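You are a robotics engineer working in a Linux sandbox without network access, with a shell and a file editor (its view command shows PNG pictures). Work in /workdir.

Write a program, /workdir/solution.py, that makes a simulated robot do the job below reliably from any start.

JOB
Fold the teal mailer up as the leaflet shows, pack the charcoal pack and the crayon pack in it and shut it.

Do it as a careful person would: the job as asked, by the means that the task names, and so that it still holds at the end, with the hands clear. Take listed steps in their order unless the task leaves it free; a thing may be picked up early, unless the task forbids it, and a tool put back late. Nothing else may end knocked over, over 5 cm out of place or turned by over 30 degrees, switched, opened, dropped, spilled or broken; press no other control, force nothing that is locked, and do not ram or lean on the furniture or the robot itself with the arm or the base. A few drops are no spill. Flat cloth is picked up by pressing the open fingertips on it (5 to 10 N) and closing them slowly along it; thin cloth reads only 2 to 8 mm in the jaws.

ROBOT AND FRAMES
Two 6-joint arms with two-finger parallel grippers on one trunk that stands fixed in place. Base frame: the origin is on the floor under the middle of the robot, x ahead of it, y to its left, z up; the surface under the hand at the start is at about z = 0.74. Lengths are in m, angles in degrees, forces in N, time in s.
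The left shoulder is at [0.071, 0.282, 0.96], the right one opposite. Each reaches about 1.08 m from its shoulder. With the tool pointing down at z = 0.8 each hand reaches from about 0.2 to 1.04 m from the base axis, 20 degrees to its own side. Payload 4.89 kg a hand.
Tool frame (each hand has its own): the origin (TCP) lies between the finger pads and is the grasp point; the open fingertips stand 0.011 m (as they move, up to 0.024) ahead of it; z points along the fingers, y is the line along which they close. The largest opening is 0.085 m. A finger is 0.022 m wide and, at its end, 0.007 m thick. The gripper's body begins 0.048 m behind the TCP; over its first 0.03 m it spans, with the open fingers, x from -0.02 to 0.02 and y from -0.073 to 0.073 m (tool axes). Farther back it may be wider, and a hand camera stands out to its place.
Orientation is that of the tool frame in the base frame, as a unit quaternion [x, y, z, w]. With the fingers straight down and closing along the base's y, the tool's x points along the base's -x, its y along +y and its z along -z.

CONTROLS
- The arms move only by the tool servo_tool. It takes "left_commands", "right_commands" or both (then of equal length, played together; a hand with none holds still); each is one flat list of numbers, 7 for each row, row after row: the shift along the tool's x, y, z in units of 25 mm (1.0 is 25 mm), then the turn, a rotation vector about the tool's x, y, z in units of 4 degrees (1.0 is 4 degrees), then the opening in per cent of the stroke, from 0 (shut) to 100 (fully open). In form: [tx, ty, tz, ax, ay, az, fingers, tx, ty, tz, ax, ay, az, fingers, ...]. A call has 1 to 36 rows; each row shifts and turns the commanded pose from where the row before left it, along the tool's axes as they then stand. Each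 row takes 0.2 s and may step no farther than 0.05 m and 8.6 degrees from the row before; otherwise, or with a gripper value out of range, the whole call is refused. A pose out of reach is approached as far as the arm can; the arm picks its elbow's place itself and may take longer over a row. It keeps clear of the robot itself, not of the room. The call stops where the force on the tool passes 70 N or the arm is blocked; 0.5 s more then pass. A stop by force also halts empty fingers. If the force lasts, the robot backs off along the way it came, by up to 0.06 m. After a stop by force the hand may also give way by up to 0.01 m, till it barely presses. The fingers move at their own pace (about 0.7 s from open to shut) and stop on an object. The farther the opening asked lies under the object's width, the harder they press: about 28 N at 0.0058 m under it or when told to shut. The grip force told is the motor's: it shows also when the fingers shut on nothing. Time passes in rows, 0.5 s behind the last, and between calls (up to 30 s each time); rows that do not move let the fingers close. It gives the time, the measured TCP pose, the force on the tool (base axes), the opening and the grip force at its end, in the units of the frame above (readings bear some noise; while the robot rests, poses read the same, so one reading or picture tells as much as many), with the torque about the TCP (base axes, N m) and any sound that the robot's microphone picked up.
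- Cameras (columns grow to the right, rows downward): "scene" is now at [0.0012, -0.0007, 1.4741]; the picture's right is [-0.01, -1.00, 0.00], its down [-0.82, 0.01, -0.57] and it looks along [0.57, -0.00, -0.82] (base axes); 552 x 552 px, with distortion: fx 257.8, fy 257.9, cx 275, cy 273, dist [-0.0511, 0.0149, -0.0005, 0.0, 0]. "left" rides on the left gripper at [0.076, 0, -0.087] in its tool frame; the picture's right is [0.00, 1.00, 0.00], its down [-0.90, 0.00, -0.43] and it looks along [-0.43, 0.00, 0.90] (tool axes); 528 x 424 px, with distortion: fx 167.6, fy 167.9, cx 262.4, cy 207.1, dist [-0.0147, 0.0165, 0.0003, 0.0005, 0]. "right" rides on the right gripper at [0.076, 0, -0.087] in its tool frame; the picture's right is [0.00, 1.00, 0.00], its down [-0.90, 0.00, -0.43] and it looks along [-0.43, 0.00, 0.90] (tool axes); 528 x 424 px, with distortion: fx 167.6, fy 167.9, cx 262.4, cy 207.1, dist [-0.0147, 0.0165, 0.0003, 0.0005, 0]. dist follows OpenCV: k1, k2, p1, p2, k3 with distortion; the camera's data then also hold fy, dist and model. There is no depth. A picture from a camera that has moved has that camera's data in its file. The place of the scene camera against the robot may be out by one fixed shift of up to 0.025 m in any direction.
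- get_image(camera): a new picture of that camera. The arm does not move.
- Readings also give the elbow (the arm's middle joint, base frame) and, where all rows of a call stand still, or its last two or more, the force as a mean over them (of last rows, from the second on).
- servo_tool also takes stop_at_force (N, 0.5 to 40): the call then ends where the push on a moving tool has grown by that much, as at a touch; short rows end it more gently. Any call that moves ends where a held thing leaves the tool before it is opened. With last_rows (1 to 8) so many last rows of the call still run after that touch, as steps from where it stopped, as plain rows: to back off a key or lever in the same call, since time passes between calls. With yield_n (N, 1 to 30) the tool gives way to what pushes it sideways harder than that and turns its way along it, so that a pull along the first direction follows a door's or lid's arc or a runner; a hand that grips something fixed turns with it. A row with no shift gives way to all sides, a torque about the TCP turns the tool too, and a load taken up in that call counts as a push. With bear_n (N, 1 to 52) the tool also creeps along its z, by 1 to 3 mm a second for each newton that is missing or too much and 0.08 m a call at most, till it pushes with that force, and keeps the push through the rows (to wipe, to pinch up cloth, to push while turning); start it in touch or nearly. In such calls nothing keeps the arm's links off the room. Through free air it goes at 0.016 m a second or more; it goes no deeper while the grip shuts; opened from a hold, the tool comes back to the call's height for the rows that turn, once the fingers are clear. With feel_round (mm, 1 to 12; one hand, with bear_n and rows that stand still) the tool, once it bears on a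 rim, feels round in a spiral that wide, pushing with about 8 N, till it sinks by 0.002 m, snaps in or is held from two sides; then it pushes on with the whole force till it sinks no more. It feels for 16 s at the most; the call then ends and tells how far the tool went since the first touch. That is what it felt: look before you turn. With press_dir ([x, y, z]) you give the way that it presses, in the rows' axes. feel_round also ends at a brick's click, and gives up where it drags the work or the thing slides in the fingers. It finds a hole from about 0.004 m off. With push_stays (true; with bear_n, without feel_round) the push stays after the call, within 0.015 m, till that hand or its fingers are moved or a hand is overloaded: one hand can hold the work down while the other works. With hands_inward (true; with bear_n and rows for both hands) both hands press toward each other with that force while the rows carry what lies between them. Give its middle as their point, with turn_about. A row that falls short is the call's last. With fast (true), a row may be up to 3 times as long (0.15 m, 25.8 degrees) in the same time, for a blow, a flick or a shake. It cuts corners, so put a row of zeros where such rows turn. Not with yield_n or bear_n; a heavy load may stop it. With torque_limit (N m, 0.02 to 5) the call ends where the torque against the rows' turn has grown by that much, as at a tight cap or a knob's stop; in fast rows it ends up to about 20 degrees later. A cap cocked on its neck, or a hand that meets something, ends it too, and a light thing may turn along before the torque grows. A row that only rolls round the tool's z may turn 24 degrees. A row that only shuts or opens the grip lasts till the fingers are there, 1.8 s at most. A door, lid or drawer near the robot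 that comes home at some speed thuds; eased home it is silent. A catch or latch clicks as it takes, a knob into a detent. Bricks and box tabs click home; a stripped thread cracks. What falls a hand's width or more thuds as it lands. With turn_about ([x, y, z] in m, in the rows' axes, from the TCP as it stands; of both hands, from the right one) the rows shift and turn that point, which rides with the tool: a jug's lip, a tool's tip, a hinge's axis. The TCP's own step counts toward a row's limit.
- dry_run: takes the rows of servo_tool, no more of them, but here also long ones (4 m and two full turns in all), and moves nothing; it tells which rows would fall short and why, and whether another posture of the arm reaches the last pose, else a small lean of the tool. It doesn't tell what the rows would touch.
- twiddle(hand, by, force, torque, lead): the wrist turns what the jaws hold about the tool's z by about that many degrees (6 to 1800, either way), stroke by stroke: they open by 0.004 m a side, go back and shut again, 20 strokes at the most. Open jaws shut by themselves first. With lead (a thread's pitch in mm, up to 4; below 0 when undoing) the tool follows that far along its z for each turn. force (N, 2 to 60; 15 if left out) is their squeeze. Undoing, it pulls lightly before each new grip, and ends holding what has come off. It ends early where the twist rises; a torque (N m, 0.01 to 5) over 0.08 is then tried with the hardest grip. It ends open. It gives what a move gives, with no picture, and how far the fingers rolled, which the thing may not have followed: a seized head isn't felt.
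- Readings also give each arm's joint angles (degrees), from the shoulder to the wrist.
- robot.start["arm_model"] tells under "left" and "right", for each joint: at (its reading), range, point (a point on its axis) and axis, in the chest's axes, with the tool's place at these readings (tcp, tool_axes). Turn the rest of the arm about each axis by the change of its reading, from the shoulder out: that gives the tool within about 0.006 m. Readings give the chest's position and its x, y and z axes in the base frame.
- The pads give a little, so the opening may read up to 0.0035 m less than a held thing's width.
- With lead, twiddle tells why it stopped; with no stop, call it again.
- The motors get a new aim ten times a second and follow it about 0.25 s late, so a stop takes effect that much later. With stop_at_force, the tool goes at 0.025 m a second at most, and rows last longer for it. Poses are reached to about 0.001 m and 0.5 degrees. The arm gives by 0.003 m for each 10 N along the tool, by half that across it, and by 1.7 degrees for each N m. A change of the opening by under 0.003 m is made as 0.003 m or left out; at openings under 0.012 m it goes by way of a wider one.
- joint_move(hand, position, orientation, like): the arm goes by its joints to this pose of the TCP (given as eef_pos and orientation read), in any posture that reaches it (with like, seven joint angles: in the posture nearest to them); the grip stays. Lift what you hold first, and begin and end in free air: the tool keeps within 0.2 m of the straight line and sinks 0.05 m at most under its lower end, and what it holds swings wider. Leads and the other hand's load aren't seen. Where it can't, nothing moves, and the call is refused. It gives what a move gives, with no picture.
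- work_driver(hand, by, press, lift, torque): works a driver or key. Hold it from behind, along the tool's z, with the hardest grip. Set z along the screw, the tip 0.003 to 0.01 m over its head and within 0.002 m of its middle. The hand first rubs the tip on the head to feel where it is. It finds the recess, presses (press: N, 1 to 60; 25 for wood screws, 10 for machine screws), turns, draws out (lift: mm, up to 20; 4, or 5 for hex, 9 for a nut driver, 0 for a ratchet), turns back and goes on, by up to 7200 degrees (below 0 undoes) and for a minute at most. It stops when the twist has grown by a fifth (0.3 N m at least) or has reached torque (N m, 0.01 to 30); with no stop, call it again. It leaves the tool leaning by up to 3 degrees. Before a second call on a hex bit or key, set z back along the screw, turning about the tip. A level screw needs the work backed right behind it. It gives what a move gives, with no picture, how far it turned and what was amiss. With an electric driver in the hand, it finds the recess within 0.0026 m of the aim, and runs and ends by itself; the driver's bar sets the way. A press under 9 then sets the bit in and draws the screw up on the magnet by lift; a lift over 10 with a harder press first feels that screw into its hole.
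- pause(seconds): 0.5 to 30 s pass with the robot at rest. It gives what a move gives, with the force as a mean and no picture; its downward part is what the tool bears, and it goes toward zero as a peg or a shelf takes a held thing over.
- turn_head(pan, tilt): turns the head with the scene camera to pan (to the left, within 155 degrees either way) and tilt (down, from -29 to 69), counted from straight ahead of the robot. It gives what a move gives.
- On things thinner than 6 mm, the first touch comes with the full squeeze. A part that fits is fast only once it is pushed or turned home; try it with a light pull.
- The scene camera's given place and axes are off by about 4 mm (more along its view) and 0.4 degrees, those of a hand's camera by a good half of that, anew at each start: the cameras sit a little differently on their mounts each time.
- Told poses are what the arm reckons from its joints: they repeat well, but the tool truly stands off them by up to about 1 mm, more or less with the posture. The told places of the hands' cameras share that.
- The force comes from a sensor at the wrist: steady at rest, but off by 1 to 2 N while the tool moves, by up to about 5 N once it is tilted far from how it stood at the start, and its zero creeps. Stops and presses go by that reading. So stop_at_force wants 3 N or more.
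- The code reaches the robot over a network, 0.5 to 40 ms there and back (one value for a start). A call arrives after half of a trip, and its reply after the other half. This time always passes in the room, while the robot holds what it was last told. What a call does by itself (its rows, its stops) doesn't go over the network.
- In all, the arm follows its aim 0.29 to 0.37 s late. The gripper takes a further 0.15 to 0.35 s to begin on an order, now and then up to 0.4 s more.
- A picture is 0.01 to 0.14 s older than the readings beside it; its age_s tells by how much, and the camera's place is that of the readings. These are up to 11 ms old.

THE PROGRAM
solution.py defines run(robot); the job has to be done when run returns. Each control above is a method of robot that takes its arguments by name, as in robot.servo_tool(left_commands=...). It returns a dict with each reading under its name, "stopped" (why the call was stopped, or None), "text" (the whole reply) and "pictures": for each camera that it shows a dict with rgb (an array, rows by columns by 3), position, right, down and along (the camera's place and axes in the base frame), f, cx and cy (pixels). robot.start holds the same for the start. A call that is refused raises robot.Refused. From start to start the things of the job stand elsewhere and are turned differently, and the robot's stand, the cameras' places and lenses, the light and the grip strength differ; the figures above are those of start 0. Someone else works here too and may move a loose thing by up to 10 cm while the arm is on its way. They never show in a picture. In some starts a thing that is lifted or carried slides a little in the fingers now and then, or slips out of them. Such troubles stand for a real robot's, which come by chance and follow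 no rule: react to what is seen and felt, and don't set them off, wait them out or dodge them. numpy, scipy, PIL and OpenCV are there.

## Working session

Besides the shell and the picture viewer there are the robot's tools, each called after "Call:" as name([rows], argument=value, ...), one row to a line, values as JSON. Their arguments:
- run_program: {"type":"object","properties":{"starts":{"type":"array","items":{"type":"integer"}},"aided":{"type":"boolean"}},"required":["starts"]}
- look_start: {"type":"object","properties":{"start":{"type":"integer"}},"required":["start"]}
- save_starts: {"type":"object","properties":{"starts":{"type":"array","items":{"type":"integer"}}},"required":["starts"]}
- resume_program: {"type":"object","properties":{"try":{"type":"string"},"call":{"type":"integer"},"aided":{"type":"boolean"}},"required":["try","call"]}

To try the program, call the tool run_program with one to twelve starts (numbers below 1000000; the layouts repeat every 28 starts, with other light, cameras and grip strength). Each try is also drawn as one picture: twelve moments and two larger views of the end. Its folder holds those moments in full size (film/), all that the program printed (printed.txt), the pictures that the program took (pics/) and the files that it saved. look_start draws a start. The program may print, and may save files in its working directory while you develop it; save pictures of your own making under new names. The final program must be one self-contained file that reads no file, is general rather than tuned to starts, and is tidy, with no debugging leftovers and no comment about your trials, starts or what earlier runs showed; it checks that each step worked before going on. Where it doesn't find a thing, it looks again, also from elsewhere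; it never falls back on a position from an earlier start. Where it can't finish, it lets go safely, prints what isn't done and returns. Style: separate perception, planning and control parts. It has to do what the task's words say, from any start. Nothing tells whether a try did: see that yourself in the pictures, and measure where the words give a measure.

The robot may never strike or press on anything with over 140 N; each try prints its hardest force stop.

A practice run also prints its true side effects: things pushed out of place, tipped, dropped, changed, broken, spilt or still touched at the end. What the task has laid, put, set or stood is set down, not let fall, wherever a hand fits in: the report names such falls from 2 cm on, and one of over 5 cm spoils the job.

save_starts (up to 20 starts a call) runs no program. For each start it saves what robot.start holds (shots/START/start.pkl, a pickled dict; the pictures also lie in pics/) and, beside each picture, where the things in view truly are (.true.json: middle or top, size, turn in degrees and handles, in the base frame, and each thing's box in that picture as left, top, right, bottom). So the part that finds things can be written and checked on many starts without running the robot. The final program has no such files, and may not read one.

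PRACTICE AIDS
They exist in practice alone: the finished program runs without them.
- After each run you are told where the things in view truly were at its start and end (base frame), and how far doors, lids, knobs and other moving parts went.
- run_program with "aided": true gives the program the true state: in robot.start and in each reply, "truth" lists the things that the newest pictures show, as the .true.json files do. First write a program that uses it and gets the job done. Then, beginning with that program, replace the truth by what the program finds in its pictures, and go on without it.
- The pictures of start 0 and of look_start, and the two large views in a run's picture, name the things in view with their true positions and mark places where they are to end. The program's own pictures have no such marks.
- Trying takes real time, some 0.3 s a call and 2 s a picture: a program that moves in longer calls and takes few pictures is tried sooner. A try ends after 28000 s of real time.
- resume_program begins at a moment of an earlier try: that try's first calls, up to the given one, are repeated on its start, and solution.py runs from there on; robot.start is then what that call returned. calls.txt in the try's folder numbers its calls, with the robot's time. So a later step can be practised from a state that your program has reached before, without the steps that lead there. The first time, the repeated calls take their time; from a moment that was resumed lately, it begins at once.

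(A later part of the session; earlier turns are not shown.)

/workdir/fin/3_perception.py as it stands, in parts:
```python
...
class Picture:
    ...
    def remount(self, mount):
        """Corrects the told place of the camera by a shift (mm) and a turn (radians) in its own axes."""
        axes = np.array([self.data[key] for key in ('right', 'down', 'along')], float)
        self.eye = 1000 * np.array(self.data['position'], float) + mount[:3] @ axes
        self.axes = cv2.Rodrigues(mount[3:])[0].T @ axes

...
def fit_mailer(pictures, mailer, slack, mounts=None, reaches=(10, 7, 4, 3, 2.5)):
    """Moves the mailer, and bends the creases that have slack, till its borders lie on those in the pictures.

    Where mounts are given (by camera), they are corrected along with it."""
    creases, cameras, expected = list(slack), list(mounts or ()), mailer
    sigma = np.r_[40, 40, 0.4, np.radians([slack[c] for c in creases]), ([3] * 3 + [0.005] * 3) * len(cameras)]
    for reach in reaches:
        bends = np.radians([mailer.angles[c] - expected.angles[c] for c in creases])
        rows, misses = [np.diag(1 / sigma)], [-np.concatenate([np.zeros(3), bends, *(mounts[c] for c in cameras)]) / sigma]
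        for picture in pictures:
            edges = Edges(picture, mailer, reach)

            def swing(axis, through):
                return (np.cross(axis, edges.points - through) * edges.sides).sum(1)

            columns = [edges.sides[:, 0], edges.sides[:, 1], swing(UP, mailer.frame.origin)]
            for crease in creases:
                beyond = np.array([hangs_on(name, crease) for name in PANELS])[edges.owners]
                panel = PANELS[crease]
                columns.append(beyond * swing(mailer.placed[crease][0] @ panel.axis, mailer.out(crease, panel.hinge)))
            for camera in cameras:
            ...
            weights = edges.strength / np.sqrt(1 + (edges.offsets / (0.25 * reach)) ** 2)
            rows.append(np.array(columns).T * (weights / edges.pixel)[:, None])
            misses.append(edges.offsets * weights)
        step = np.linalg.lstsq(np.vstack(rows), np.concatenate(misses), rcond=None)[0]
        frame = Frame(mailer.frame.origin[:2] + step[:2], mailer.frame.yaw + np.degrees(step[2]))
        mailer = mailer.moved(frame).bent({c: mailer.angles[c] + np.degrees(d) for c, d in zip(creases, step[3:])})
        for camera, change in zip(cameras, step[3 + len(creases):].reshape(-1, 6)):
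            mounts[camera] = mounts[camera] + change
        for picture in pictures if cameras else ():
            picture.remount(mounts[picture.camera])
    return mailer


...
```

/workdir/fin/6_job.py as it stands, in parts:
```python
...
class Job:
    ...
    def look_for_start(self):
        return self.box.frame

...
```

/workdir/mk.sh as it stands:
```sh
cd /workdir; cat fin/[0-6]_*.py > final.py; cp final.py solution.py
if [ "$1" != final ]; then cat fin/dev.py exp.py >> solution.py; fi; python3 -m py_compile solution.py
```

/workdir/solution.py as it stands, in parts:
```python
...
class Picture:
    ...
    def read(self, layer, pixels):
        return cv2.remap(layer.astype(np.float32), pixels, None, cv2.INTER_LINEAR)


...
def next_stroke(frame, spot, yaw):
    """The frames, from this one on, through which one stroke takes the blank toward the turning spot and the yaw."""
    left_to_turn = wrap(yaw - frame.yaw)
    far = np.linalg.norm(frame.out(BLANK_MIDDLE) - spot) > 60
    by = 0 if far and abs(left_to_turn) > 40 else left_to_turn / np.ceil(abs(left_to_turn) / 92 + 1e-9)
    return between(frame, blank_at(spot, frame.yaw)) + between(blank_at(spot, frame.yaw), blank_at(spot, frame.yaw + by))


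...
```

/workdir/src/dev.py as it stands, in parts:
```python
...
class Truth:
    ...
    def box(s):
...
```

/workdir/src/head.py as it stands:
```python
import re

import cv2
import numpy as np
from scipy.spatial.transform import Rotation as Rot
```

```bash
cd /workdir && cat fin/6_job.py
```

```text
# ================================================================== the job

TRIES = 4


class Job:
    """The steps of the job in their order. Each is checked by a look, and tried again where it hasn't worked."""

    def __init__(self, robot):
        self.robot, self.arms, self.eyes = robot, Arms(robot), Eyes(robot)
        self.box = self.edge = self.spot = None
        self.flat = True
        self.slack = {}  # how far each crease may have moved between two looks
        self.packs = {}  # where each pack was last seen
        self.holder = None  # the hand that pinches the front wall
        self.locked, self.packed = set(), []

    def do(self):
        self.clear_the_way(self.survey())
        self.achieve('the blank is not squared up', lambda: squared(self.box.frame, self.spot, self.edge.yaw),
                     self.square_up, tries=7)
        self.achieve('the cameras do not agree on the blank', lambda: self.eyes.mounts['left'].any(), self.calibrate)
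        self.fold('right', 'back wall', 72, self.raise_back_wall)
        self.fold('right', 'front wall', 66, self.raise_front_wall)
        for hand in HANDS:
            self.fold(hand, f'{hand} back ear', 68, self.fold_flap, back_ear_paths)
            self.fold(hand, f'{hand} front ear', 68, self.fold_flap, front_ear_paths)
        for hand in HANDS[::-1]:
            self.achieve(f'the {hand} side wall is not locked', lambda: hand in self.locked, self.make_side, hand)
        for hand in HANDS:
            self.fold(hand, f'{hand} wing', 80, self.fold_flap, wing_paths)
        self.fold('right', 'tuck', 55, self.fold_tuck)
        for name in PACKS:
            self.achieve(f'the {name} is not in the mailer', lambda: name in self.packed, self.pack, name, tries=6)
        self.fold('right', 'lid', 84, self.shut_lid)

    # ---- trying, looking and backing off

    def achieve(self, failure, done, step, *args, tries=TRIES):
        for _ in range(tries):
            if done():
                return
            try:
                step(*args)
            except Hitch as hitch:
                print(f'{failure} yet ({hitch}); backing off')
                self.back_off()
        if not done():
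            raise Unfinished(failure)

    def fold(self, hand, crease, least, step, *args):
        """Has a step fold a crease, till the hand's camera sees it rest at the least angle or more."""
        def attempt():
            self.slack[crease] = 6
            try:
                step(hand, crease, *args)
            except Hitch:
                self.back_off()
                self.look(hand, crease)
                raise
            self.look(hand, crease)

        self.achieve(f'the {crease} is not folded', lambda: self.box.angles[crease] >= least, attempt)

    def waiting_pose(self, hand):
        return over_blank(self.box.frame, hand) if self.flat else station(self.box.frame, hand)

    def look(self, hand, *unsure):
        """Measures the mailer with this hand's camera, and from other places where that shows too little of it."""
        for shift in ((0, 0, 0), (40, -50, 50), (110, 0, 110)):
            self.arms.go(hand, self.waiting_pose(hand).shifted(vec(shift[1], -SIDE[hand] * shift[0], shift[2])))
            picture = self.eyes.take(hand)
            found = track_mailer([picture], self.box, self.slack, unsure)
            if found:
                self.box = found
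                return picture
            self.box = search_mailer(self.eyes.take('scene'), self.box, range(-60, 61, 6), 240)
        raise Unfinished('the mailer is not to be seen as it should be')

    def back_off(self):
        """Draws the free hands back along their fingers, and up to where they wait."""
        for hand in HANDS:
            pose = self.arms.pose(hand)
            if hand != self.holder and pose.tip[2] < TABLE_TOP + 205:
                pose = pose.opened(max(pose.opening, self.arms.width(hand) + 12) if self.arms.width(hand) > 1.5 else 0)
                back = pose.shifted(-45 * pose.rot.apply(UP))
                self.arms.go(hand, dwell(pose, 0.8) + [back, back.shifted(max(0, TABLE_TOP + 110 - back.tip[2]) * UP)], 12.0)
                self.withdraw(hand)

    def withdraw(self, hand):
        way = [] if self.flat else [gate(self.box.frame, hand, self.arms.opening[hand])]
        self.arms.go(hand, way + [self.waiting_pose(hand)])

    # ---- finding the things and bringing the blank to the table's edge

    def overview(self, pan=0.0, tilt=50.0):
        self.robot.turn_head(pan=pan, tilt=tilt)
        self.arms.move({hand: parked(hand) for hand in HANDS})
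        return self.eyes.take('scene')

    def survey(self):
        """Finds the blank and the table's edge. Returns the head camera's picture of the table."""
        for pan, tilt in ((0, 50), (25, 42), (-25, 42)):
            scene = self.overview(pan, tilt)
            guess = search_mailer(scene, Mailer(Frame((750, 0), 0)), range(0, 360, 6), 480)
            self.box = track_mailer([scene], guess, {})
            if self.box and find_edge(scene, Chart(half=(600, 400))):
                break
        else:
            raise Unfinished('the flat mailer is not to be seen on the table')
        close = self.look('left' if self.box.frame.out(BLANK_MIDDLE)[1] > 0 else 'right')
        self.eyes.calibrate([close, self.eyes.take('scene')], self.box, ['scene'])
        scene.remount(self.eyes.mounts['scene'])
        self.edge = find_edge(scene, Chart(half=(600, 400)))
        return scene

    def clear_the_way(self, scene):
        """Sets aside a pack that lies where the blank is going to pass."""
        chart = Chart(cell=5.0)
        for name in PACKS:
            self.packs[name] = find_pack(scene, name, Frame((750, 0), 0), 640) or self.seek_pack(name)
        things = self.box.faces() + [on_table(scene.eye, pack_corners(*item)) for item in self.packs.items()]
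        table = table_top(scene, chart) | (chart.room(1 - chart.draw(things), open_sides=True) < 25)
        place_on_table = self.edge.into(chart.points.reshape(-1, 3)).reshape(chart.points.shape)
        table &= place_on_table[..., 1] > 0
        blocked = ~table & (np.abs(place_on_table[..., 0]) < BLANK_RADIUS) & (place_on_table[..., 1] > 250)
        free_depth = place_on_table[blocked, 1].min(initial=600)
        self.spot = turning_spot(self.edge, free_depth)
        route = blank_route(self.box, self.edge, self.spot)
        clearance = chart.room(1 - chart.draw([f for frame in route for f in self.box.moved(frame).faces()]), True)
        room = (chart.room(table) > 20) & (place_on_table[..., 1] < free_depth - 50)

        def in_the_way(name, margin):
            return (clearance[chart.draw([pack_corners(name, self.packs[name])]) > 0] < margin).any()

        for name in PACKS:
            others = chart.draw([pack_corners(*item) for item in self.packs.items() if item[0] != name])
            for margin in (45, 30, 15):
                free = room & (clearance > margin + 10) & (chart.room(1 - others, True) > 30)
                goal = parking_place(chart, free, name, self.packs[name])
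                if goal:
                    self.achieve(f'the {name} lies in the way', lambda: not in_the_way(name, margin), self.set_aside, name, goal)
                    break

    def slide(self, frames):
        """Presses two fingertips on the blank and takes it through the frames."""
        paths = {hand: stroke_poses(frames, hand) for hand in HANDS}
        self.arms.move({hand: [path[0].shifted(h * UP) for h in (100, 18)] for hand, path in paths.items()})
        self.arms.move({hand: path[0] for hand, path in paths.items()}, 5.0, stop_at_force=10.0)
        self.arms.move({hand: dwell(path[0], 0.8) + path + path[-1:] for hand, path in paths.items()}, bear_n=12.0)
        self.box = self.box.moved(frames[-1])
        self.arms.move({hand: [path[-1].shifted(100 * UP), self.waiting_pose(hand)] for hand, path in paths.items()})

    def square_up(self):
        self.slide(next_stroke(self.look_for_start(), self.spot, self.edge.yaw))
        self.look('right')

    def look_for_start(self):
        return self.box.frame

    def calibrate(self):
        """Looks at the blank with each hand spun three ways, to learn how the hands' cameras sit."""
        pictures = []
        for hand in HANDS:
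            self.arms.go(OTHER[hand], over_blank(self.box.frame, OTHER[hand], 330))
            for spin, height in ((0, 230), (-90, 320), (0, 340), (90, 320)):
                self.arms.go(hand, over_blank(self.box.frame, hand, 70, height, spin))
                pictures.append(self.eyes.take(hand))
            self.arms.go(hand, over_blank(self.box.frame, hand, 330 if hand == HANDS[0] else 130))
        seen = [track_mailer([picture], self.box, {}) for picture in pictures]
        self.box = seen[-1] or self.box
        if all(box and box.frame.gap(self.box.frame) < 16 for box in seen):
            self.box = self.eyes.calibrate(pictures, self.box, HANDS)

    def bring_to_edge(self):
        """Slides the blank till its front wall juts out over the table's edge."""
        for _ in range(TRIES + 2):
            picture = self.look('right')
            self.edge = find_edge(picture, Chart(self.edge.origin, (90, 360), 2.0)) or self.edge
            across, depth, _ = at_edge(self.edge).into(self.box.frame.origin)
            if abs(across) < 25 and abs(depth) < 2 and abs(wrap(self.box.frame.yaw - self.edge.yaw)) < 0.8:
                return
            self.slide(between(self.box.frame, at_edge(self.edge)))
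        raise Hitch('the blank does not come to the edge')

    # ---- the front and back walls

    def raise_back_wall(self, _, crease):
        arms = self.arms
        if self.box.angles[crease] < 15:
            self.bring_to_edge()
            self.tip_lid_onto_fingers()
        else:
            ready = lid_prop(self.box.frame, self.box.angles[crease] - 12)
            arms.go('right', [ready.shifted(aside(self.box.frame, 'right', 150, up)) for up in (60, 0)] + [ready])
        frame = self.box.frame
        self.flat = False
        arms.hold_down('left', place(frame, (-30, 15, 5.5), stance(0, -15, -15)), 40)
        start = max(10, self.box.angles[crease] - 12)
        arms.go('right', [lid_prop(frame, angle) for angle in (*sweep(start, 100, 10), *sweep(90, 45))], 25.0)
        self.box = self.box.bent({crease: 50})
        arms.lift('left', 37)
        arms.hold_down('left', place(frame, (-157, 0, 7), stance(0, -35)), 40)
        arms.go('right', [lid_prop(frame, angle) for angle in sweep(50, 130, 10)] + [lid_prop(frame, *at) for at in
                          ((132, 150, 60), (132, 100, 35), (132, 56, 5), (136, 54, 5))], 25.0)
        arms.press('right', 28, 3)
        arms.press('right', 28, 3, stays=False)
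        arms.go('right', arms.aim['right'].shifted(18 * UP), 10.0)
        away = [lid_prop(frame, *at) for at in ((128, 56, 5), (128, 100, 35), (125,), (110,), (95,), (80,), (72,))]
        arms.go('right', away + [away[-1].shifted(aside(frame, 'right', 130, 30))], 30.0)
        self.box = self.box.bent({crease: 85, 'left back ear': -15, 'right back ear': -15})
        self.slack.update({'left back ear': 6, 'right back ear': 6})
        arms.lift('left', 70)
        arms.move({'left': [gate(frame, 'left'), station(frame, 'left')],
                   'right': [place(frame, (230, 20, 240), slant('right', 0, 25, 50)), station(frame, 'right')]})

    def tip_lid_onto_fingers(self):
        arms, frame = self.arms, self.box.frame
        arms.move({'left': [seesaw(frame, 120), seesaw(frame, 30), seesaw(frame, 20)],
                   'right': [place(frame, (130, 200, 110), stance(-30, 20)), under_lid(frame, 60, 40), under_lid(frame, 60, 8)]})
        arms.move({'left': seesaw(frame, -5), 'right': under_lid(frame, 60)}, 5.0, stop_at_force=15.0)
        arms.go('right', under_lid(frame), 15.0)
        arms.go('left', [seesaw(frame, height) for height in (-2, 1, 5, 40)])

    def raise_front_wall(self, _, crease):
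        arms = self.arms
        if self.box.angles[crease] < 45 and not -3 < at_edge(self.edge).into(self.box.frame.origin)[1] < 8:
            self.bring_to_edge()
        frame = self.box.frame
        beside, under, fold, away = front_wall_paths(frame, self.box.angles[crease])
        hold = place(frame, (-40, 21, 6.5), stance(0, -20, -8))
        arms.move({'left': [gate(frame, 'left'), hold.shifted(60 * UP)], 'right': beside})
        arms.hold_down('left', hold, 40)
        arms.feel('right', under)
        arms.go('right', fold, 9.0)
        arms.go('right', away, 20.0)
        self.box = self.box.bent({crease: 78})
        arms.lift('left', 80)
        arms.move({hand: [gate(frame, hand), station(frame, hand)] for hand in HANDS})

    # ---- holding the mailer by its front wall

    def pinching(self, hand):
        pose = pinch_pose(self.box.frame, hand)
        return self.holder == hand and 1.5 < self.arms.width(hand) < 5 and np.linalg.norm(self.arms.pose(hand).tip - pose.tip) < 12

    def steady(self, hand):
        """Has this hand pinch the front wall and bear down, away from the table's edge; the other hand then looks."""
        if self.pinching(hand):
            return
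        if self.holder:
            self.let_go()
            self.look(hand)
        arms, frame = self.arms, self.box.frame
        lean = 15 if len(self.locked) == 2 else 5
        out = 42 * cosd(self.box.angles['front wall'])

        def astride(height, part, opening):
            return pinch_pose(frame, hand, height, out * part, opening, lean)

        arms.go(hand, [gate(frame, hand, 20), astride(125, 1, 44).shifted(aside(frame, hand, 40)), astride(80, 1, 44)])
        arms.feel(hand, astride(30, 1, 44))
        arms.go(hand, [astride(30, 0.6, 20), astride(30, 0.2, 8)] + dwell(astride(30, 0, 0), 1))
        if not 1.5 < arms.width(hand) < 5:
            raise Hitch('the jaws missed the front wall')
        self.holder = hand
        goal = away_from_edge(self.edge)
        if frame.gap(goal) > 35:
            arms.go(hand, [pinch_pose(at, hand, height, lean=lean) for at, height in ((frame, 34), (goal, 34), (goal, 30))], 15.0)
            self.box = self.box.moved(goal)
        arms.press(hand, 12, 0.8)
        self.box = self.box.bent({'front wall': 90})
        self.look(OTHER[hand])
        if not self.pinching(hand):
            raise Hitch('the mailer has shifted in the jaws')

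    def let_go(self):
        hand, self.holder = self.holder, None
        pose = self.arms.pose(hand).shifted(self.box.frame.rot.apply([0, 0 if self.locked else -4, 0])).opened(36)
        self.arms.go(hand, dwell(pose, 1) + [pose.shifted(self.box.frame.rot.apply([0, -4, 80]))], 25.0)
        self.withdraw(hand)
        if not self.locked:
            self.box = self.box.bent({'front wall': 80})

    # ---- the flaps and the side walls

    def fold_flap(self, hand, crease, paths):
        self.steady(OTHER[hand])
        reach, fold, away = paths(self.box, hand)
        self.arms.go(hand, reach[:-1])
        self.arms.go(hand, reach[-1], 15.0)
        self.arms.go(hand, fold, 9.0)
        self.box = self.box.bent({crease: 88})
        self.arms.go(hand, away, 20.0)
        self.withdraw(hand)

    def make_side(self, hand):
        """Raises a side's outer wall, rolls its inner wall down over the ears and presses till the tabs click."""
        arms, other = self.arms, OTHER[hand]
        panels = [f'{hand} {name}' for name in ('outer wall', 'wall top', 'inner wall')]
        self.steady(other)
        frame, under = self.box.frame, under_side(self.box.frame, hand)
        clicks = arms.clicks
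        if self.box.angles[panels[0]] < 80:
            arms.move({other: [pinch_pose(frame, other, 31), pinch_pose(frame, other, 33, roll=6)],
                       hand: [under.shifted(aside(frame, hand, 50, 60)), under.shifted(aside(frame, hand, 45, 5))]}, 25.0)
            arms.go(hand, under, 15.0)
            arms.move({other: pinch_pose(frame, other), hand: side_prop(frame, hand, 12)}, 10.0)
            arms.press(other, 10)
            arms.go(hand, [side_prop(frame, hand, angle) for angle in (20, 30, 45, 60, 75, 90, 90)], 15.0)
            arms.go(hand, side_roll_path(frame, hand), 8.0)
            arms.go(hand, side_clamp(frame, hand, 24, 15.5))
        else:
            arms.go(hand, [gate(frame, hand, 40), side_clamp(frame, hand, 95, 50, -10).shifted(aside(frame, hand, -10))])
            arms.feel(hand, side_clamp(frame, hand, 24, 50).shifted(aside(frame, hand, -10)))
        for y in (24, 16, 32):
            arms.go(hand, dwell(side_clamp(frame, hand, 22, 8, y), 0.8))
            arms.go(hand, dwell(side_clamp(frame, hand, 0, 8, y), 0.8), 3.0)
            arms.go(hand, side_clamp(frame, hand, 19, 8, y))
            if arms.clicks >= clicks + 2:
                break
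        arms.go(hand, dwell(side_clamp(frame, hand, 20, 30), 0.6) + [side_clamp(frame, hand, 95, 30, -10)])
        self.withdraw(hand)
        square = dict.fromkeys(panels + [f'{hand} front ear', f'{hand} back ear', 'front wall', 'back wall'], 89.5)
        self.box = self.box.bent(square)
        if arms.clicks > clicks:
            self.locked.add(hand)
            self.slack.update(dict.fromkeys(square, 0.7))
            self.look(hand)
        else:
            self.slack.update(dict.fromkeys(panels, 6))
            self.look(hand, *panels)

    def fold_tuck(self, hand, crease):
        """Grips the tuck, bends the lid back out of the packs' way, and folds the tuck forward."""
        self.steady(OTHER[hand])
        arms, frame = self.arms, self.box.frame
        lid, tuck = self.box.angles['lid'] + self.box.angles['back wall'] - 90, self.box.angles[crease]

        def grip(*args):
            return tuck_grip(frame, hand, *args)

        above = grip(lid, tuck, 50, 75)
        arms.go(hand, [place(frame, (SIDE[hand] * 170, 30, 250), stance(SIDE[hand] * 45), 50), above])
        arms.feel(hand, grip(lid, tuck, 50))
        arms.go(hand, [grip(lid, tuck, 20), grip(lid, tuck, 8)] + dwell(grip(lid, tuck), 1))
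        if not 1.5 < arms.width(hand) < 5:
            raise Hitch('the jaws missed the tuck')
        back = [grip(angle, max(-angle, tuck)) for angle in sweep(lid, -68)]
        arms.go(hand, back + [grip(-68, angle) for angle in sweep(83, 132)] + dwell(grip(-68, 132), 3.6), 8.0)
        self.box = self.box.bent({'lid': -33, crease: 75})
        self.slack['lid'] = 6
        arms.go(hand, [grip(-50, 108), grip(-35, 80)] + dwell(grip(-35, 80, 30), 0.8) + [grip(-35, 80, 30, 85)], 15.0)
        arms.go(hand, place(frame, (SIDE[hand] * 170, 30, 240), stance(SIDE[hand] * 45), 30))

    # ---- the packs

    def seek_pack(self, name):
        """Looks over the table for a pack, with the head camera and then with the hands' cameras."""
        anywhere = Frame((750, 0), 0)
        for pan in (0, 30, -30):
            found = find_pack(self.overview(pan), name, anywhere, 640)
            if found:
                return found
        for hand in HANDS:
            for x, y in ((520, 400), (740, 400), (700, 150), (500, 150)):
                self.arms.go(hand, place(Frame((x, -SIDE[hand] * y), SQUARE), (0, 0, 270), stance()))
                found = find_pack(self.eyes.take(hand), name, anywhere, 640)
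                if found:
                    return found
            self.arms.go(hand, parked(hand))
        raise Unfinished(f'the {name} is not to be seen')

    def pick_up(self, name):
        """Takes a pack across its width with the hand on its side. Returns that hand."""
        arms, width = self.arms, PACKS[name][1]
        for _ in range(TRIES):
            frame = self.packs[name]
            hand = 'left' if frame.origin[1] > self.box.frame.origin[1] else 'right'
            hover = pack_grip(frame, 110, 85)
            arms.go(hand, [hover.shifted(110 * UP), hover])
            found = find_pack(self.eyes.take(hand), name, frame, 160)
            if found and found.gap(Frame(frame.origin, found.yaw - wrap(found.yaw - frame.yaw, 180)), 50) < 30:
                self.packs[name] = found
                break
            arms.lift(hand, 110)
            self.packs[name] = found or self.seek_pack(name)
        else:
            raise Hitch('it does not lie still')
        arms.go(hand, [pack_grip(found, 70, 80), pack_grip(found, 30, 76)])
        arms.feel(hand, pack_grip(found, 3.5, 76), 8.0)
        arms.go(hand, [pack_grip(found, 3.5, width + 6)] + dwell(pack_grip(found, 3.5, width - 7), 1))
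        arms.go(hand, pack_grip(found, 20, width - 7), 10.0)
        self.check_grip(hand, name)
        return hand

    def check_grip(self, hand, name):
        if abs(self.arms.width(hand) - PACKS[name][1]) > 4:
            raise Hitch('it is not between the jaws')

    def set_aside(self, name, goal):
        hand = self.pick_up(name)
        arms, width = self.arms, PACKS[name][1]
        arms.go(hand, [pack_grip(self.packs[name], 45, width - 7)] + [pack_grip(goal, h, width - 7) for h in (45, 20)], 25.0)
        self.check_grip(hand, name)
        arms.go(hand, pack_grip(goal, 5, width - 7), 4.0)
        arms.go(hand, dwell(pack_grip(goal, 5, 76), 1) + [pack_grip(goal, 110, 76)])
        self.packs[name] = find_pack(self.eyes.take(hand), name, goal, 160) or goal
        arms.go(hand, [pack_grip(goal, 200, 40), self.waiting_pose(hand)])

    def pack(self, name):
        """Lays a pack in the middle of the mailer, on top of what is in it."""
        if self.holder:
            hand = self.holder
            self.let_go()
            self.look(hand)
        hand = self.pick_up(name)
        arms, frame, (_, width, height) = self.arms, self.box.frame, PACKS[name]
        bottom = CARD + sum(PACKS[other][2] for other in self.packed)
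        x, y, _ = frame.into(self.packs[name].origin)

        def carry(*at, opening=width - 7, **where):
            return box_grip(frame, hand, *at, opening, **where)

        arms.go(hand, [pack_grip(self.packs[name], 130, width - 7), carry(130, x=max(abs(x), 220), y=y),
                       carry(130, x=220, y=-50)], 30.0)
        self.check_grip(hand, name)
        arms.go(hand, [carry(130, y=-50), carry(95, y=-10), carry(85)], 25.0)
        self.check_grip(hand, name)
        low = max(bottom + 7, 14)
        arms.feel(hand, carry(low + 8), 10.0)
        arms.go(hand, carry(low), 4.0)
        arms.go(hand, dwell(carry(low, opening=width + 4), 1))
        arms.go(hand, [carry(75, opening=width + 4), carry(130, opening=width + 4, y=-50)], 15.0)
        self.withdraw(hand)
        found = find_pack(self.look(hand), name, self.box.frame, 60, bottom)
        if found and np.all(np.abs(self.box.frame.into(found.origin)[:2]) < (30, 25)):
            self.packed.append(name)

    # ---- the lid

    def shut_lid(self, hand, crease):
        arms, other, frame = self.arms, OTHER[hand], self.box.frame
        above, ready, swing, home = lid_paths(self.box, hand)
        arms.go(other, [gate(frame, other), wall_hold(frame, other).shifted(35 * UP)])
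        arms.hold_down(other, wall_hold(frame, other), 25)
        arms.go(hand, above)
        arms.feel(hand, ready)
        arms.go(hand, swing, 8.0)
        arms.go(hand, home, 6.0)
        self.box = self.box.bent({crease: 90, 'tuck': 89, 'left wing': 90, 'right wing': 90})
        arms.lift(hand, 100)
        arms.lift(other, 60)
        arms.move({h: station(frame, h) for h in HANDS})

    def leave(self):
        """Lets go of the mailer and takes both hands well clear."""
        if self.holder:
            self.let_go()
        if self.box:
            self.back_off()
        self.arms.move({hand: self.arms.aim[hand].shifted(vec(0, -SIDE[hand] * 120, 20)) for hand in HANDS})


def run(robot):
    job = Job(robot)
    try:
        job.do()
        print('The mailer is folded, packed and shut.')
    except (Unfinished, Hitch, robot.Refused) as trouble:
        print(f'Not done: {trouble}.')
    try:
        job.leave()
    except (Hitch, robot.Refused) as trouble:
        print(f'The hands could not be taken clear: {trouble}.')
```

```bash
cd /workdir && python3 - <<'E'
import re
p='fin/6_job.py'; s=open(p).read()
s=s.replace("next_stroke(self.look_for_start(), self.spot","next_stroke(self.box.frame, self.spot").replace('''    def look_for_start(self):
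        return self.box.frame

''','')
open(p,'w').write(s)
E
: > exp.py; bash mk.sh; wc solution.py
```

```text
 1478  8425 72414 solution.py
```

Call:
run_program(starts=[0,9,21], aided=true)

```text
start 0: the program crashed; ended at 7 s after 6 calls; force stops 0; side effects: none; picture: runs/047_start0/film.png
truly, at the start (base frame, m): teal mailer middle [0.58, -0.016, 0.741], turned -84.0 degrees; charcoal pack middle [0.652, 0.329, 0.748], turned 64.0 degrees; teal mailer inside top [0.584, -0.016, 0.743], turned -84.0 degrees; crayon pack middle [0.484, -0.329, 0.748], turned 147.0 degrees; teal mailer right inner wall middle [0.602, -0.219, 0.741], turned to 0.0 degrees (shut 90.0, open 0.0); teal mailer right wall top middle [0.598, -0.185, 0.741], turned to 0.0 degrees (shut 90.0, open 0.0); teal mailer right front ear middle [0.51, -0.148, 0.741], turned to -0.0 degrees (shut 90.0, open 0.0); teal mailer right outer wall middle [0.595, -0.15, 0.741], turned to -0.0 degrees (shut 90.0, open 0.0); teal mailer left inner wall middle [0.559, 0.187, 0.741], turned to 0.0 degrees (shut 90.0, open 0.0); teal mailer left lid wing middle [0.737, 0.116, 0.741], turned to 0.0 degrees (shut 90.0, open 0.0); teal mailer left back ear middle [0.651, 0.116, 0.741], turned to 0.0 degrees (shut 90.0, open 0.0); teal mailer left wall top middle [0.563, 0.153, 0.741], turned to 0.0 degrees (shut 90.0, open 0.0); teal mailer right back ear middle [0.677, -0.13, 0.741], turned to 0.0 degrees (shut 90.0, open 0.0); teal mailer left outer wall middle [0.566, 0.118, 0.741], turned to -0.0 degrees (shut 90.0, open 0.0); teal mailer front wall middle [0.496, -0.025, 0.741], turned to 0.0 degrees (shut 90.0, open 0.0); teal mailer right lid wing middle [0.761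, -0.113, 0.741], turned to 0.0 degrees (shut 90.0, open 0.0)
truly, at the end (base frame, m): teal mailer middle [0.58, -0.016, 0.741], turned -84.0 degrees; charcoal pack middle [0.652, 0.329, 0.748], turned 64.0 degrees; teal mailer inside top [0.584, -0.016, 0.743], turned -84.0 degrees; crayon pack middle [0.484, -0.329, 0.748], turned 147.0 degrees; teal mailer left back ear middle [0.651, 0.116, 0.741], turned to 0.0 degrees (shut 90.0, open 0.0); teal mailer left lid wing middle [0.737, 0.116, 0.741], turned to 0.0 degrees (shut 90.0, open 0.0); teal mailer left outer wall middle [0.566, 0.118, 0.741], turned to -0.0 degrees (shut 90.0, open 0.0); teal mailer left wall top middle [0.563, 0.153, 0.741], turned to 0.0 degrees (shut 90.0, open 0.0); teal mailer left inner wall middle [0.559, 0.187, 0.741], turned to 0.0 degrees (shut 90.0, open 0.0); teal mailer back wall middle [0.666, -0.007, 0.741], turned to -0.0 degrees (shut 90.0, open 0.0); teal mailer lid middle [0.749, 0.002, 0.741], turned to -0.0 degrees (shut 90.0, open 0.0); teal mailer left front ear middle [0.484, 0.098, 0.741], turned to -0.0 degrees (shut 90.0, open 0.0); teal mailer tuck flap middle [0.829, 0.01, 0.741], turned to -0.0 degrees (shut 90.0, open 0.0); teal mailer front wall middle [0.496, -0.025, 0.741], turned to 0.0 degrees (shut 90.0, open 0.0); leaflet middle [0.976, 0.01, 0.873], turned -89.0 degrees; teal mailer right lid wing middle [0.761, -0.113, 0.741], turned to 0.0 degrees (shut 90.0, open 0.0)
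truly, parts that move: teal mailer right inner wall turns from 90 (shut) to 0 (open) degrees: 0 at the start, 0 to 0 on the way, 0 at the end; teal mailer right wall top turns from 90 (shut) to 0 (open) degrees: 0 at the start, 0 to 0 on the way, 0 at the end; teal mailer right front ear turns from 90 (shut) to 0 (open) degrees: -0 at the start, -0 to -0 on the way, -0 at the end; teal mailer right outer wall turns from 90 (shut) to 0 (open) degrees: -0 at the start, -0 to -0 on the way, -0 at the end; teal mailer left inner wall turns from 90 (shut) to 0 (open) degrees: 0 at the start, 0 to 0 on the way, 0 at the end; teal mailer left lid wing turns from 90 (shut) to 0 (open) degrees: 0 at the start, 0 to 0 on the way, 0 at the end; teal mailer left back ear turns from 90 (shut) to 0 (open) degrees: 0 at the start, 0 to 0 on the way, 0 at the end; teal mailer left wall top turns from 90 (shut) to 0 (open) degrees: 0 at the start, 0 to 0 on the way, 0 at the end
Traceback (most recent call last):
  File "solution.py", line 1475, in run
    try: _run(robot)
         ~~~~^^^^^^^
  File "solution.py", line 1393, in run
    job.do()
    ~~~~~~^^
  File "solution.py", line 947, in do
    self.clear_the_way(self.survey())
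                       ~~~~~~~~~~~^^
  File "solution.py", line 1040, in survey
    self.eyes.calibrate([close, self.eyes.take('scene')], self.box, ['scene'])
    ~~~~~~~~~~~~~~~~~~~^^^^^^^^^^^^^^^^^^^^^^^^^^^^^^^^^^^^^^^^^^^^^^^^^^^^^^^
  File "solution.py", line 441, in calibrate
    mailer = fit_mailer(pictures, mailer, {}, mounts, (14, 10, 7, 4, 3, 2.5, 2.5))
  File "solution.py", line 393, in fit_mailer
    picture.remount(mounts[picture.camera])
                    ~~~~~~^^^^^^^^^^^^^^^^
KeyError: 'left'

start 9: the program crashed; ended at 6 s after 6 calls; force stops 0; side effects: none; picture: runs/047_start9/film.png
truly, at the start (base frame, m): teal mailer middle [0.818, 0.061, 0.741], turned 111.0 degrees; charcoal pack middle [0.746, 0.39, 0.748], turned 9.0 degrees; teal mailer inside top [0.814, 0.06, 0.743], turned 111.0 degrees; crayon pack middle [0.913, -0.257, 0.748], turned 63.0 degrees; teal mailer right lid wing middle [0.618, 0.109, 0.741], turned to 0.0 degrees (shut 90.0, open 0.0); teal mailer right inner wall middle [0.746, 0.252, 0.741], turned to 0.0 degrees (shut 90.0, open 0.0); teal mailer right back ear middle [0.695, 0.147, 0.741], turned to 0.0 degrees (shut 90.0, open 0.0); teal mailer right wall top middle [0.758, 0.22, 0.741], turned to 0.0 degrees (shut 90.0, open 0.0); teal mailer right outer wall middle [0.77, 0.187, 0.741], turned to -0.0 degrees (shut 90.0, open 0.0)
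truly, at the end (base frame, m): teal mailer middle [0.818, 0.061, 0.741], turned 111.0 degrees; charcoal pack middle [0.746, 0.39, 0.748], turned 9.0 degrees; teal mailer inside top [0.814, 0.06, 0.743], turned 111.0 degrees; crayon pack middle [0.913, -0.257, 0.748], turned 63.0 degrees; teal mailer right outer wall middle [0.77, 0.187, 0.741], turned to -0.0 degrees (shut 90.0, open 0.0); teal mailer right wall top middle [0.758, 0.22, 0.741], turned to 0.0 degrees (shut 90.0, open 0.0); teal mailer right front ear middle [0.853, 0.206, 0.741], turned to -0.0 degrees (shut 90.0, open 0.0); teal mailer right back ear middle [0.695, 0.147, 0.741], turned to 0.0 degrees (shut 90.0, open 0.0); teal mailer right inner wall middle [0.746, 0.252, 0.741], turned to 0.0 degrees (shut 90.0, open 0.0); teal mailer front wall middle [0.897, 0.091, 0.741], turned to 0.0 degrees (shut 90.0, open 0.0); teal mailer back wall middle [0.737, 0.031, 0.741], turned to -0.0 degrees (shut 90.0, open 0.0); teal mailer right lid wing middle [0.618, 0.109, 0.741], turned to 0.0 degrees (shut 90.0, open 0.0); teal mailer lid middle [0.659, 0.001, 0.741], turned to -0.0 degrees (shut 90.0, open 0.0); teal mailer left outer wall middle [0.865, -0.065, 0.741], turned to -0.0 degrees (shut 90.0, open 0.0); teal mailer left front ear middle [0.94, -0.025, 0.741], turned to -0.0 degrees (shut 90.0, open 0.0); teal mailer left back ear middle [0.782, -0.084, 0.741], turned to 0.0 degrees (shut 90.0, open 0.0)
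truly, parts that move: teal mailer right lid wing turns from 90 (shut) to 0 (open) degrees: 0 at the start, 0 to 0 on the way, 0 at the end; teal mailer right inner wall turns from 90 (shut) to 0 (open) degrees: 0 at the start, 0 to 0 on the way, 0 at the end; teal mailer right back ear turns from 90 (shut) to 0 (open) degrees: 0 at the start, 0 to 0 on the way, 0 at the end; teal mailer right wall top turns from 90 (shut) to 0 (open) degrees: 0 at the start, 0 to 0 on the way, 0 at the end; teal mailer right outer wall turns from 90 (shut) to 0 (open) degrees: -0 at the start, -0 to -0 on the way, -0 at the end; teal mailer right front ear turns from 90 (shut) to 0 (open) degrees: -0 at the start, -0 to -0 on the way, -0 at the end; teal mailer front wall turns from 90 (shut) to 0 (open) degrees: 0 at the start, 0 to 0 on the way, 0 at the end; teal mailer back wall turns from 90 (shut) to 0 (open) degrees: -0 at the start, -0 to -0 on the way, -0 at the end
Traceback (most recent call last):
  File "solution.py", line 1475, in run
    try: _run(robot)
         ~~~~^^^^^^^
  File "solution.py", line 1393, in run
    job.do()
    ~~~~~~^^
  File "solution.py", line 947, in do
    self.clear_the_way(self.survey())
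                       ~~~~~~~~~~~^^
  File "solution.py", line 1040, in survey
    self.eyes.calibrate([close, self.eyes.take('scene')], self.box, ['scene'])
    ~~~~~~~~~~~~~~~~~~~^^^^^^^^^^^^^^^^^^^^^^^^^^^^^^^^^^^^^^^^^^^^^^^^^^^^^^^
  File "solution.py", line 441, in calibrate
    mailer = fit_mailer(pictures, mailer, {}, mounts, (14, 10, 7, 4, 3, 2.5, 2.5))
  File "solution.py", line 393, in fit_mailer
    picture.remount(mounts[picture.camera])
                    ~~~~~~^^^^^^^^^^^^^^^^
KeyError: 'left'

start 21: the program crashed; ended at 7 s after 6 calls; force stops 0; side effects: none; picture: runs/047_start21/film.png
truly, at the start (base frame, m): teal mailer middle [0.687, 0.109, 0.741], turned 124.0 degrees; charcoal pack middle [0.918, 0.248, 0.748], turned 116.0 degrees; teal mailer inside top [0.684, 0.106, 0.743], turned 124.0 degrees; crayon pack middle [0.734, -0.278, 0.748], turned 100.0 degrees; teal mailer right inner wall middle [0.574, 0.279, 0.741], turned to 0.0 degrees (shut 90.0, open 0.0); teal mailer right wall top middle [0.593, 0.25, 0.741], turned to 0.0 degrees (shut 90.0, open 0.0); teal mailer right outer wall middle [0.613, 0.221, 0.741], turned to -0.0 degrees (shut 90.0, open 0.0); teal mailer right back ear middle [0.549, 0.165, 0.741], turned to 0.0 degrees (shut 90.0, open 0.0); teal mailer right front ear middle [0.689, 0.258, 0.741], turned to -0.0 degrees (shut 90.0, open 0.0); teal mailer right lid wing middle [0.482, 0.111, 0.741], turned to -0.0 degrees (shut 90.0, open 0.0); teal mailer left lid wing middle [0.609, -0.081, 0.741], turned to 0.0 degrees (shut 90.0, open 0.0); teal mailer tuck flap middle [0.479, -0.029, 0.741], turned to -0.0 degrees (shut 90.0, open 0.0); teal mailer back wall middle [0.616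, 0.061, 0.741], turned to -0.0 degrees (shut 90.0, open 0.0); teal mailer left back ear middle [0.685, -0.041, 0.741], turned to 0.0 degrees (shut 90.0, open 0.0); teal mailer front wall middle [0.758, 0.156, 0.741], turned to 0.0 degrees (shut 90.0, open 0.0); teal mailer lid middle [0.546, 0.015, 0.741], turned to -0.0 degrees (shut 90.0, open 0.0)
truly, at the end (base frame, m): teal mailer middle [0.687, 0.109, 0.741], turned 124.0 degrees; charcoal pack middle [0.918, 0.248, 0.748], turned 116.0 degrees; teal mailer inside top [0.684, 0.106, 0.743], turned 124.0 degrees; crayon pack middle [0.734, -0.278, 0.748], turned 100.0 degrees; teal mailer right outer wall middle [0.613, 0.221, 0.741], turned to -0.0 degrees (shut 90.0, open 0.0); teal mailer right front ear middle [0.689, 0.258, 0.741], turned to -0.0 degrees (shut 90.0, open 0.0); teal mailer right wall top middle [0.593, 0.25, 0.741], turned to 0.0 degrees (shut 90.0, open 0.0); teal mailer right inner wall middle [0.574, 0.279, 0.741], turned to 0.0 degrees (shut 90.0, open 0.0); teal mailer front wall middle [0.758, 0.156, 0.741], turned to 0.0 degrees (shut 90.0, open 0.0); teal mailer right back ear middle [0.549, 0.165, 0.741], turned to 0.0 degrees (shut 90.0, open 0.0); teal mailer back wall middle [0.616, 0.061, 0.741], turned to -0.0 degrees (shut 90.0, open 0.0); teal mailer right lid wing middle [0.482, 0.111, 0.741], turned to -0.0 degrees (shut 90.0, open 0.0); teal mailer lid middle [0.546, 0.015, 0.741], turned to -0.0 degrees (shut 90.0, open 0.0); teal mailer left front ear middle [0.826, 0.052, 0.741], turned to -0.0 degrees (shut 90.0, open 0.0); teal mailer left outer wall middle [0.762, -0.004, 0.741], turned to -0.0 degrees (shut 90.0, open 0.0); teal mailer left back ear middle [0.685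, -0.041, 0.741], turned to 0.0 degrees (shut 90.0, open 0.0)
truly, parts that move: teal mailer right inner wall turns from 90 (shut) to 0 (open) degrees: 0 at the start, 0 to 0 on the way, 0 at the end; teal mailer right wall top turns from 90 (shut) to 0 (open) degrees: 0 at the start, 0 to 0 on the way, 0 at the end; teal mailer right outer wall turns from 90 (shut) to 0 (open) degrees: -0 at the start, -0 to -0 on the way, -0 at the end; teal mailer right back ear turns from 90 (shut) to 0 (open) degrees: 0 at the start, 0 to 0 on the way, 0 at the end; teal mailer right front ear turns from 90 (shut) to 0 (open) degrees: -0 at the start, -0 to -0 on the way, -0 at the end; teal mailer right lid wing turns from 90 (shut) to 0 (open) degrees: -0 at the start, -0 to -0 on the way, -0 at the end; teal mailer left lid wing turns from 90 (shut) to 0 (open) degrees: 0 at the start, 0 to 0 on the way, 0 at the end; teal mailer tuck flap turns from 90 (shut) to 0 (open) degrees: -0 at the start, -0 to -0 on the way, -0 at the end
Traceback (most recent call last):
  File "solution.py", line 1475, in run
    try: _run(robot)
         ~~~~^^^^^^^
  File "solution.py", line 1393, in run
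    job.do()
    ~~~~~~^^
  File "solution.py", line 947, in do
    self.clear_the_way(self.survey())
                       ~~~~~~~~~~~^^
  File "solution.py", line 1040, in survey
    self.eyes.calibrate([close, self.eyes.take('scene')], self.box, ['scene'])
    ~~~~~~~~~~~~~~~~~~~^^^^^^^^^^^^^^^^^^^^^^^^^^^^^^^^^^^^^^^^^^^^^^^^^^^^^^^
  File "solution.py", line 441, in calibrate
    mailer = fit_mailer(pictures, mailer, {}, mounts, (14, 10, 7, 4, 3, 2.5, 2.5))
  File "solution.py", line 393, in fit_mailer
    picture.remount(mounts[picture.camera])
                    ~~~~~~^^^^^^^^^^^^^^^^
KeyError: 'left'
```

```bash
cd /workdir && python3 - <<'E'
p='fin/3_perception.py'; s=open(p).read()
s=s.replace('''        for picture in pictures if cameras else ():
            picture.remount(mounts[picture.camera])
''','''        for picture in pictures:
            if picture.camera in cameras:
                picture.remount(mounts[picture.camera])
''')
open(p,'w').write(s)
E
cat kin.py; cat ptest.py; python3 - <<'E'
import pickle
s=pickle.load(open('/workdir/shots/0/start.pkl','rb'))
print({k:(type(v).__name__ if k in('pictures','text','arm_model','truth') else v) for k,v in s.items()})
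print(s['pictures']['left'].keys())
E
```

```text
import pickle
exec(open('/workdir/src/head.py').read()+open('/workdir/src/ctl.py').read())
from scipy.optimize import least_squares
S=pickle.load(open('/workdir/shots/0/start.pkl','rb')); np.set_printoptions(precision=0,suppress=True,linewidth=200)
IDX=[0,1,3,4,5,6]
def fk(hand,q):
    m=S['arm_model'][hand]; R=Rot.identity(); t=np.zeros(3); pts=[]
    for i,x in zip(IDX,q):
        p=R.apply(1000*np.array(m['point'][i]))+t; ax=R.apply(m['axis'][i]); Q=Rot.from_rotvec(ax/np.linalg.norm(ax)*(x-m['at'][i]),degrees=True)
        R=Q*R; t=Q.apply(t-p)+p; pts.append(p+[0,0,960])
    return R.apply(1000*np.array(m['tcp']))+t+[0,0,960], R*Rot.from_matrix(np.array(m['tool_axes']).T), pts
def ik(hand,pose,q0=None):
    if q0 is None: q0=[S['arm_model'][hand]['at'][i] for i in IDX]
    def r(q):
        p,R,_=fk(hand,q); return np.r_[p-pose.tcp,200*(R.inv()*pose.rot).as_rotvec()]
    s=least_squares(r,q0); return s.x,np.abs(s.fun).max()
def follow(hand,poses,q=None,n=4):
    if q is None: q,_=ik(hand,poses[0])
    for a,b in zip(poses,poses[1:]):
        for k in range(n): q,e=ik(hand,a.toward(b,(k+1)/n),q)
    return q,e
def show(hand,poses,tag=''):
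    q,e=follow(hand,[poses[0]]+poses); p,R,pts=fk(hand,q); wc=p-R.apply([0,0,242])
    print(tag,'q',q,'err %.1f'%e,'elbow',pts[2],'w1',pts[3],'w2',pts[4],'centre',wc)
import pickle,time,sys,glob
for f in ('0_head','1_geometry','2_model','3_perception'): exec(open(f'/workdir/fin/{f}.py').read())
np.set_printoptions(precision=1,suppress=True,linewidth=200)
def tname(n): return n.replace('teal mailer ','').replace('lid wing','wing').replace('tuck flap','tuck')
def truth_mailer(tr,angles=None):
    T={tname(t['name']):t for t in tr}; m=T['teal mailer']; c=np.array(m['centre'])*1000; yaw=m['yaw']; P=[c[:2]];Q=[(0,0)]
    for n,q in (('left outer wall',(-103.3,0)),('right outer wall',(103.3,0)),('front wall',(0,-54)),('back wall',(0,54))):
        if n in T: P.append(np.array(T[n]['pivot'][:2])*1000); Q.append(q)
    P=np.array(P);Q=np.array(Q,float)
    if len(P)>=3:
        p=(P-P.mean(0))@[1,1j]; q=(Q-Q.mean(0))@[1,1j]; y=np.degrees(np.angle((p*q.conj()).sum())); yaw=float(np.clip(yaw+wrap(y-yaw),yaw-.5,yaw+.5))
    o=P.mean(0)-turn('z',yaw).apply([*Q.mean(0),0])[:2]
    return Mailer(Frame(o,yaw),{**(angles or {}),**{n:t['now'] for n,t in T.items() if 'now' in t}})
def err(m,t): return np.r_[t.frame.into(m.frame.origin)[:2],wrap(m.frame.yaw-t.frame.yaw)]
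def overlay(p,m,z=3,crop=None):
    im=cv2.resize(p.data['rgb'],None,fx=z,fy=z,interpolation=cv2.INTER_CUBIC).copy(); e=Edges(p,m,2.5); uv=(p.pixels(e.points)+.5)*z-.5
    for q,ok,v in zip(uv,e.matched&(abs(e.offsets)<2),e.in_view): cv2.circle(im,tuple(int(round(x)) for x in q),2,(255,255,0) if ok else (255,0,0) if v else (80,80,255),-1)
    c=uv[e.in_view].mean(0).astype(int) if e.in_view.any() else (z*264,z*120); w,h=crop or (z*130,z*110); x=np.clip(c[0]-w,0,im.shape[1]-2*w); y=np.clip(c[1]-h,0,im.shape[0]-2*h)
    return im[y:y+2*h,x:x+2*w]
def save(tiles,n=2,f='/workdir/v/a.png'):
    tiles=tiles+[np.zeros_like(tiles[0])]*(-len(tiles)%n)
    cv2.imwrite(f,np.vstack([np.hstack(tiles[i:i+n]) for i in range(0,len(tiles),n)])[...,::-1])
{'stopped': None, 'text': 'str', 'clock': 0.0, 'left_eef_pos': [0.7152, 0.337, 1.0013], 'left_orientation': [0.0, 1.0, 0.0, 0.0], 'left_contact_force': [0.0, 0.0, 0.0], 'left_ft_torque': [0.0, 0.0, 0.0], 'left_width': 0.0851, 'left_gripper_force': 0.1, 'left_joint angles': [-4.5, 23.5, 0.0, 82.3, 105.8, 90.0, -4.5], 'left_elbow': [0.2291, 0.426, 1.35], 'right_eef_pos': [0.5412, -0.2689, 1.038], 'right_orientation': [0.001, 1.0, 0.0, 0.0], 'right_contact_force': [0.0, 0.0, 0.0], 'right_ft_torque': [0.0, 0.0, 0.0], 'right_width': 0.0851, 'right_gripper_force': 0.0, 'right_joint angles': [2.0, 1.2, 0.0, 104.4, 105.5, 90.0, 2.1], 'right_elbow': [0.0679, -0.4129, 1.3851], 'chest position': [0.0, -0.0001, 0.96], 'chest axes': [[1.0, -0.0002, 0.0], [0.0002, 1.0, 0.0], [0.0, 0.0, 1.0]], 'head pan, tilt': [-0.4, 55.0], 'pictures': 'dict', 'arm_model': 'dict'}
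dict_keys(['position', 'right', 'down', 'along', 'f', 'cx', 'cy', 'fy', 'dist', 'model', 'age_s', 'rgb'])
```

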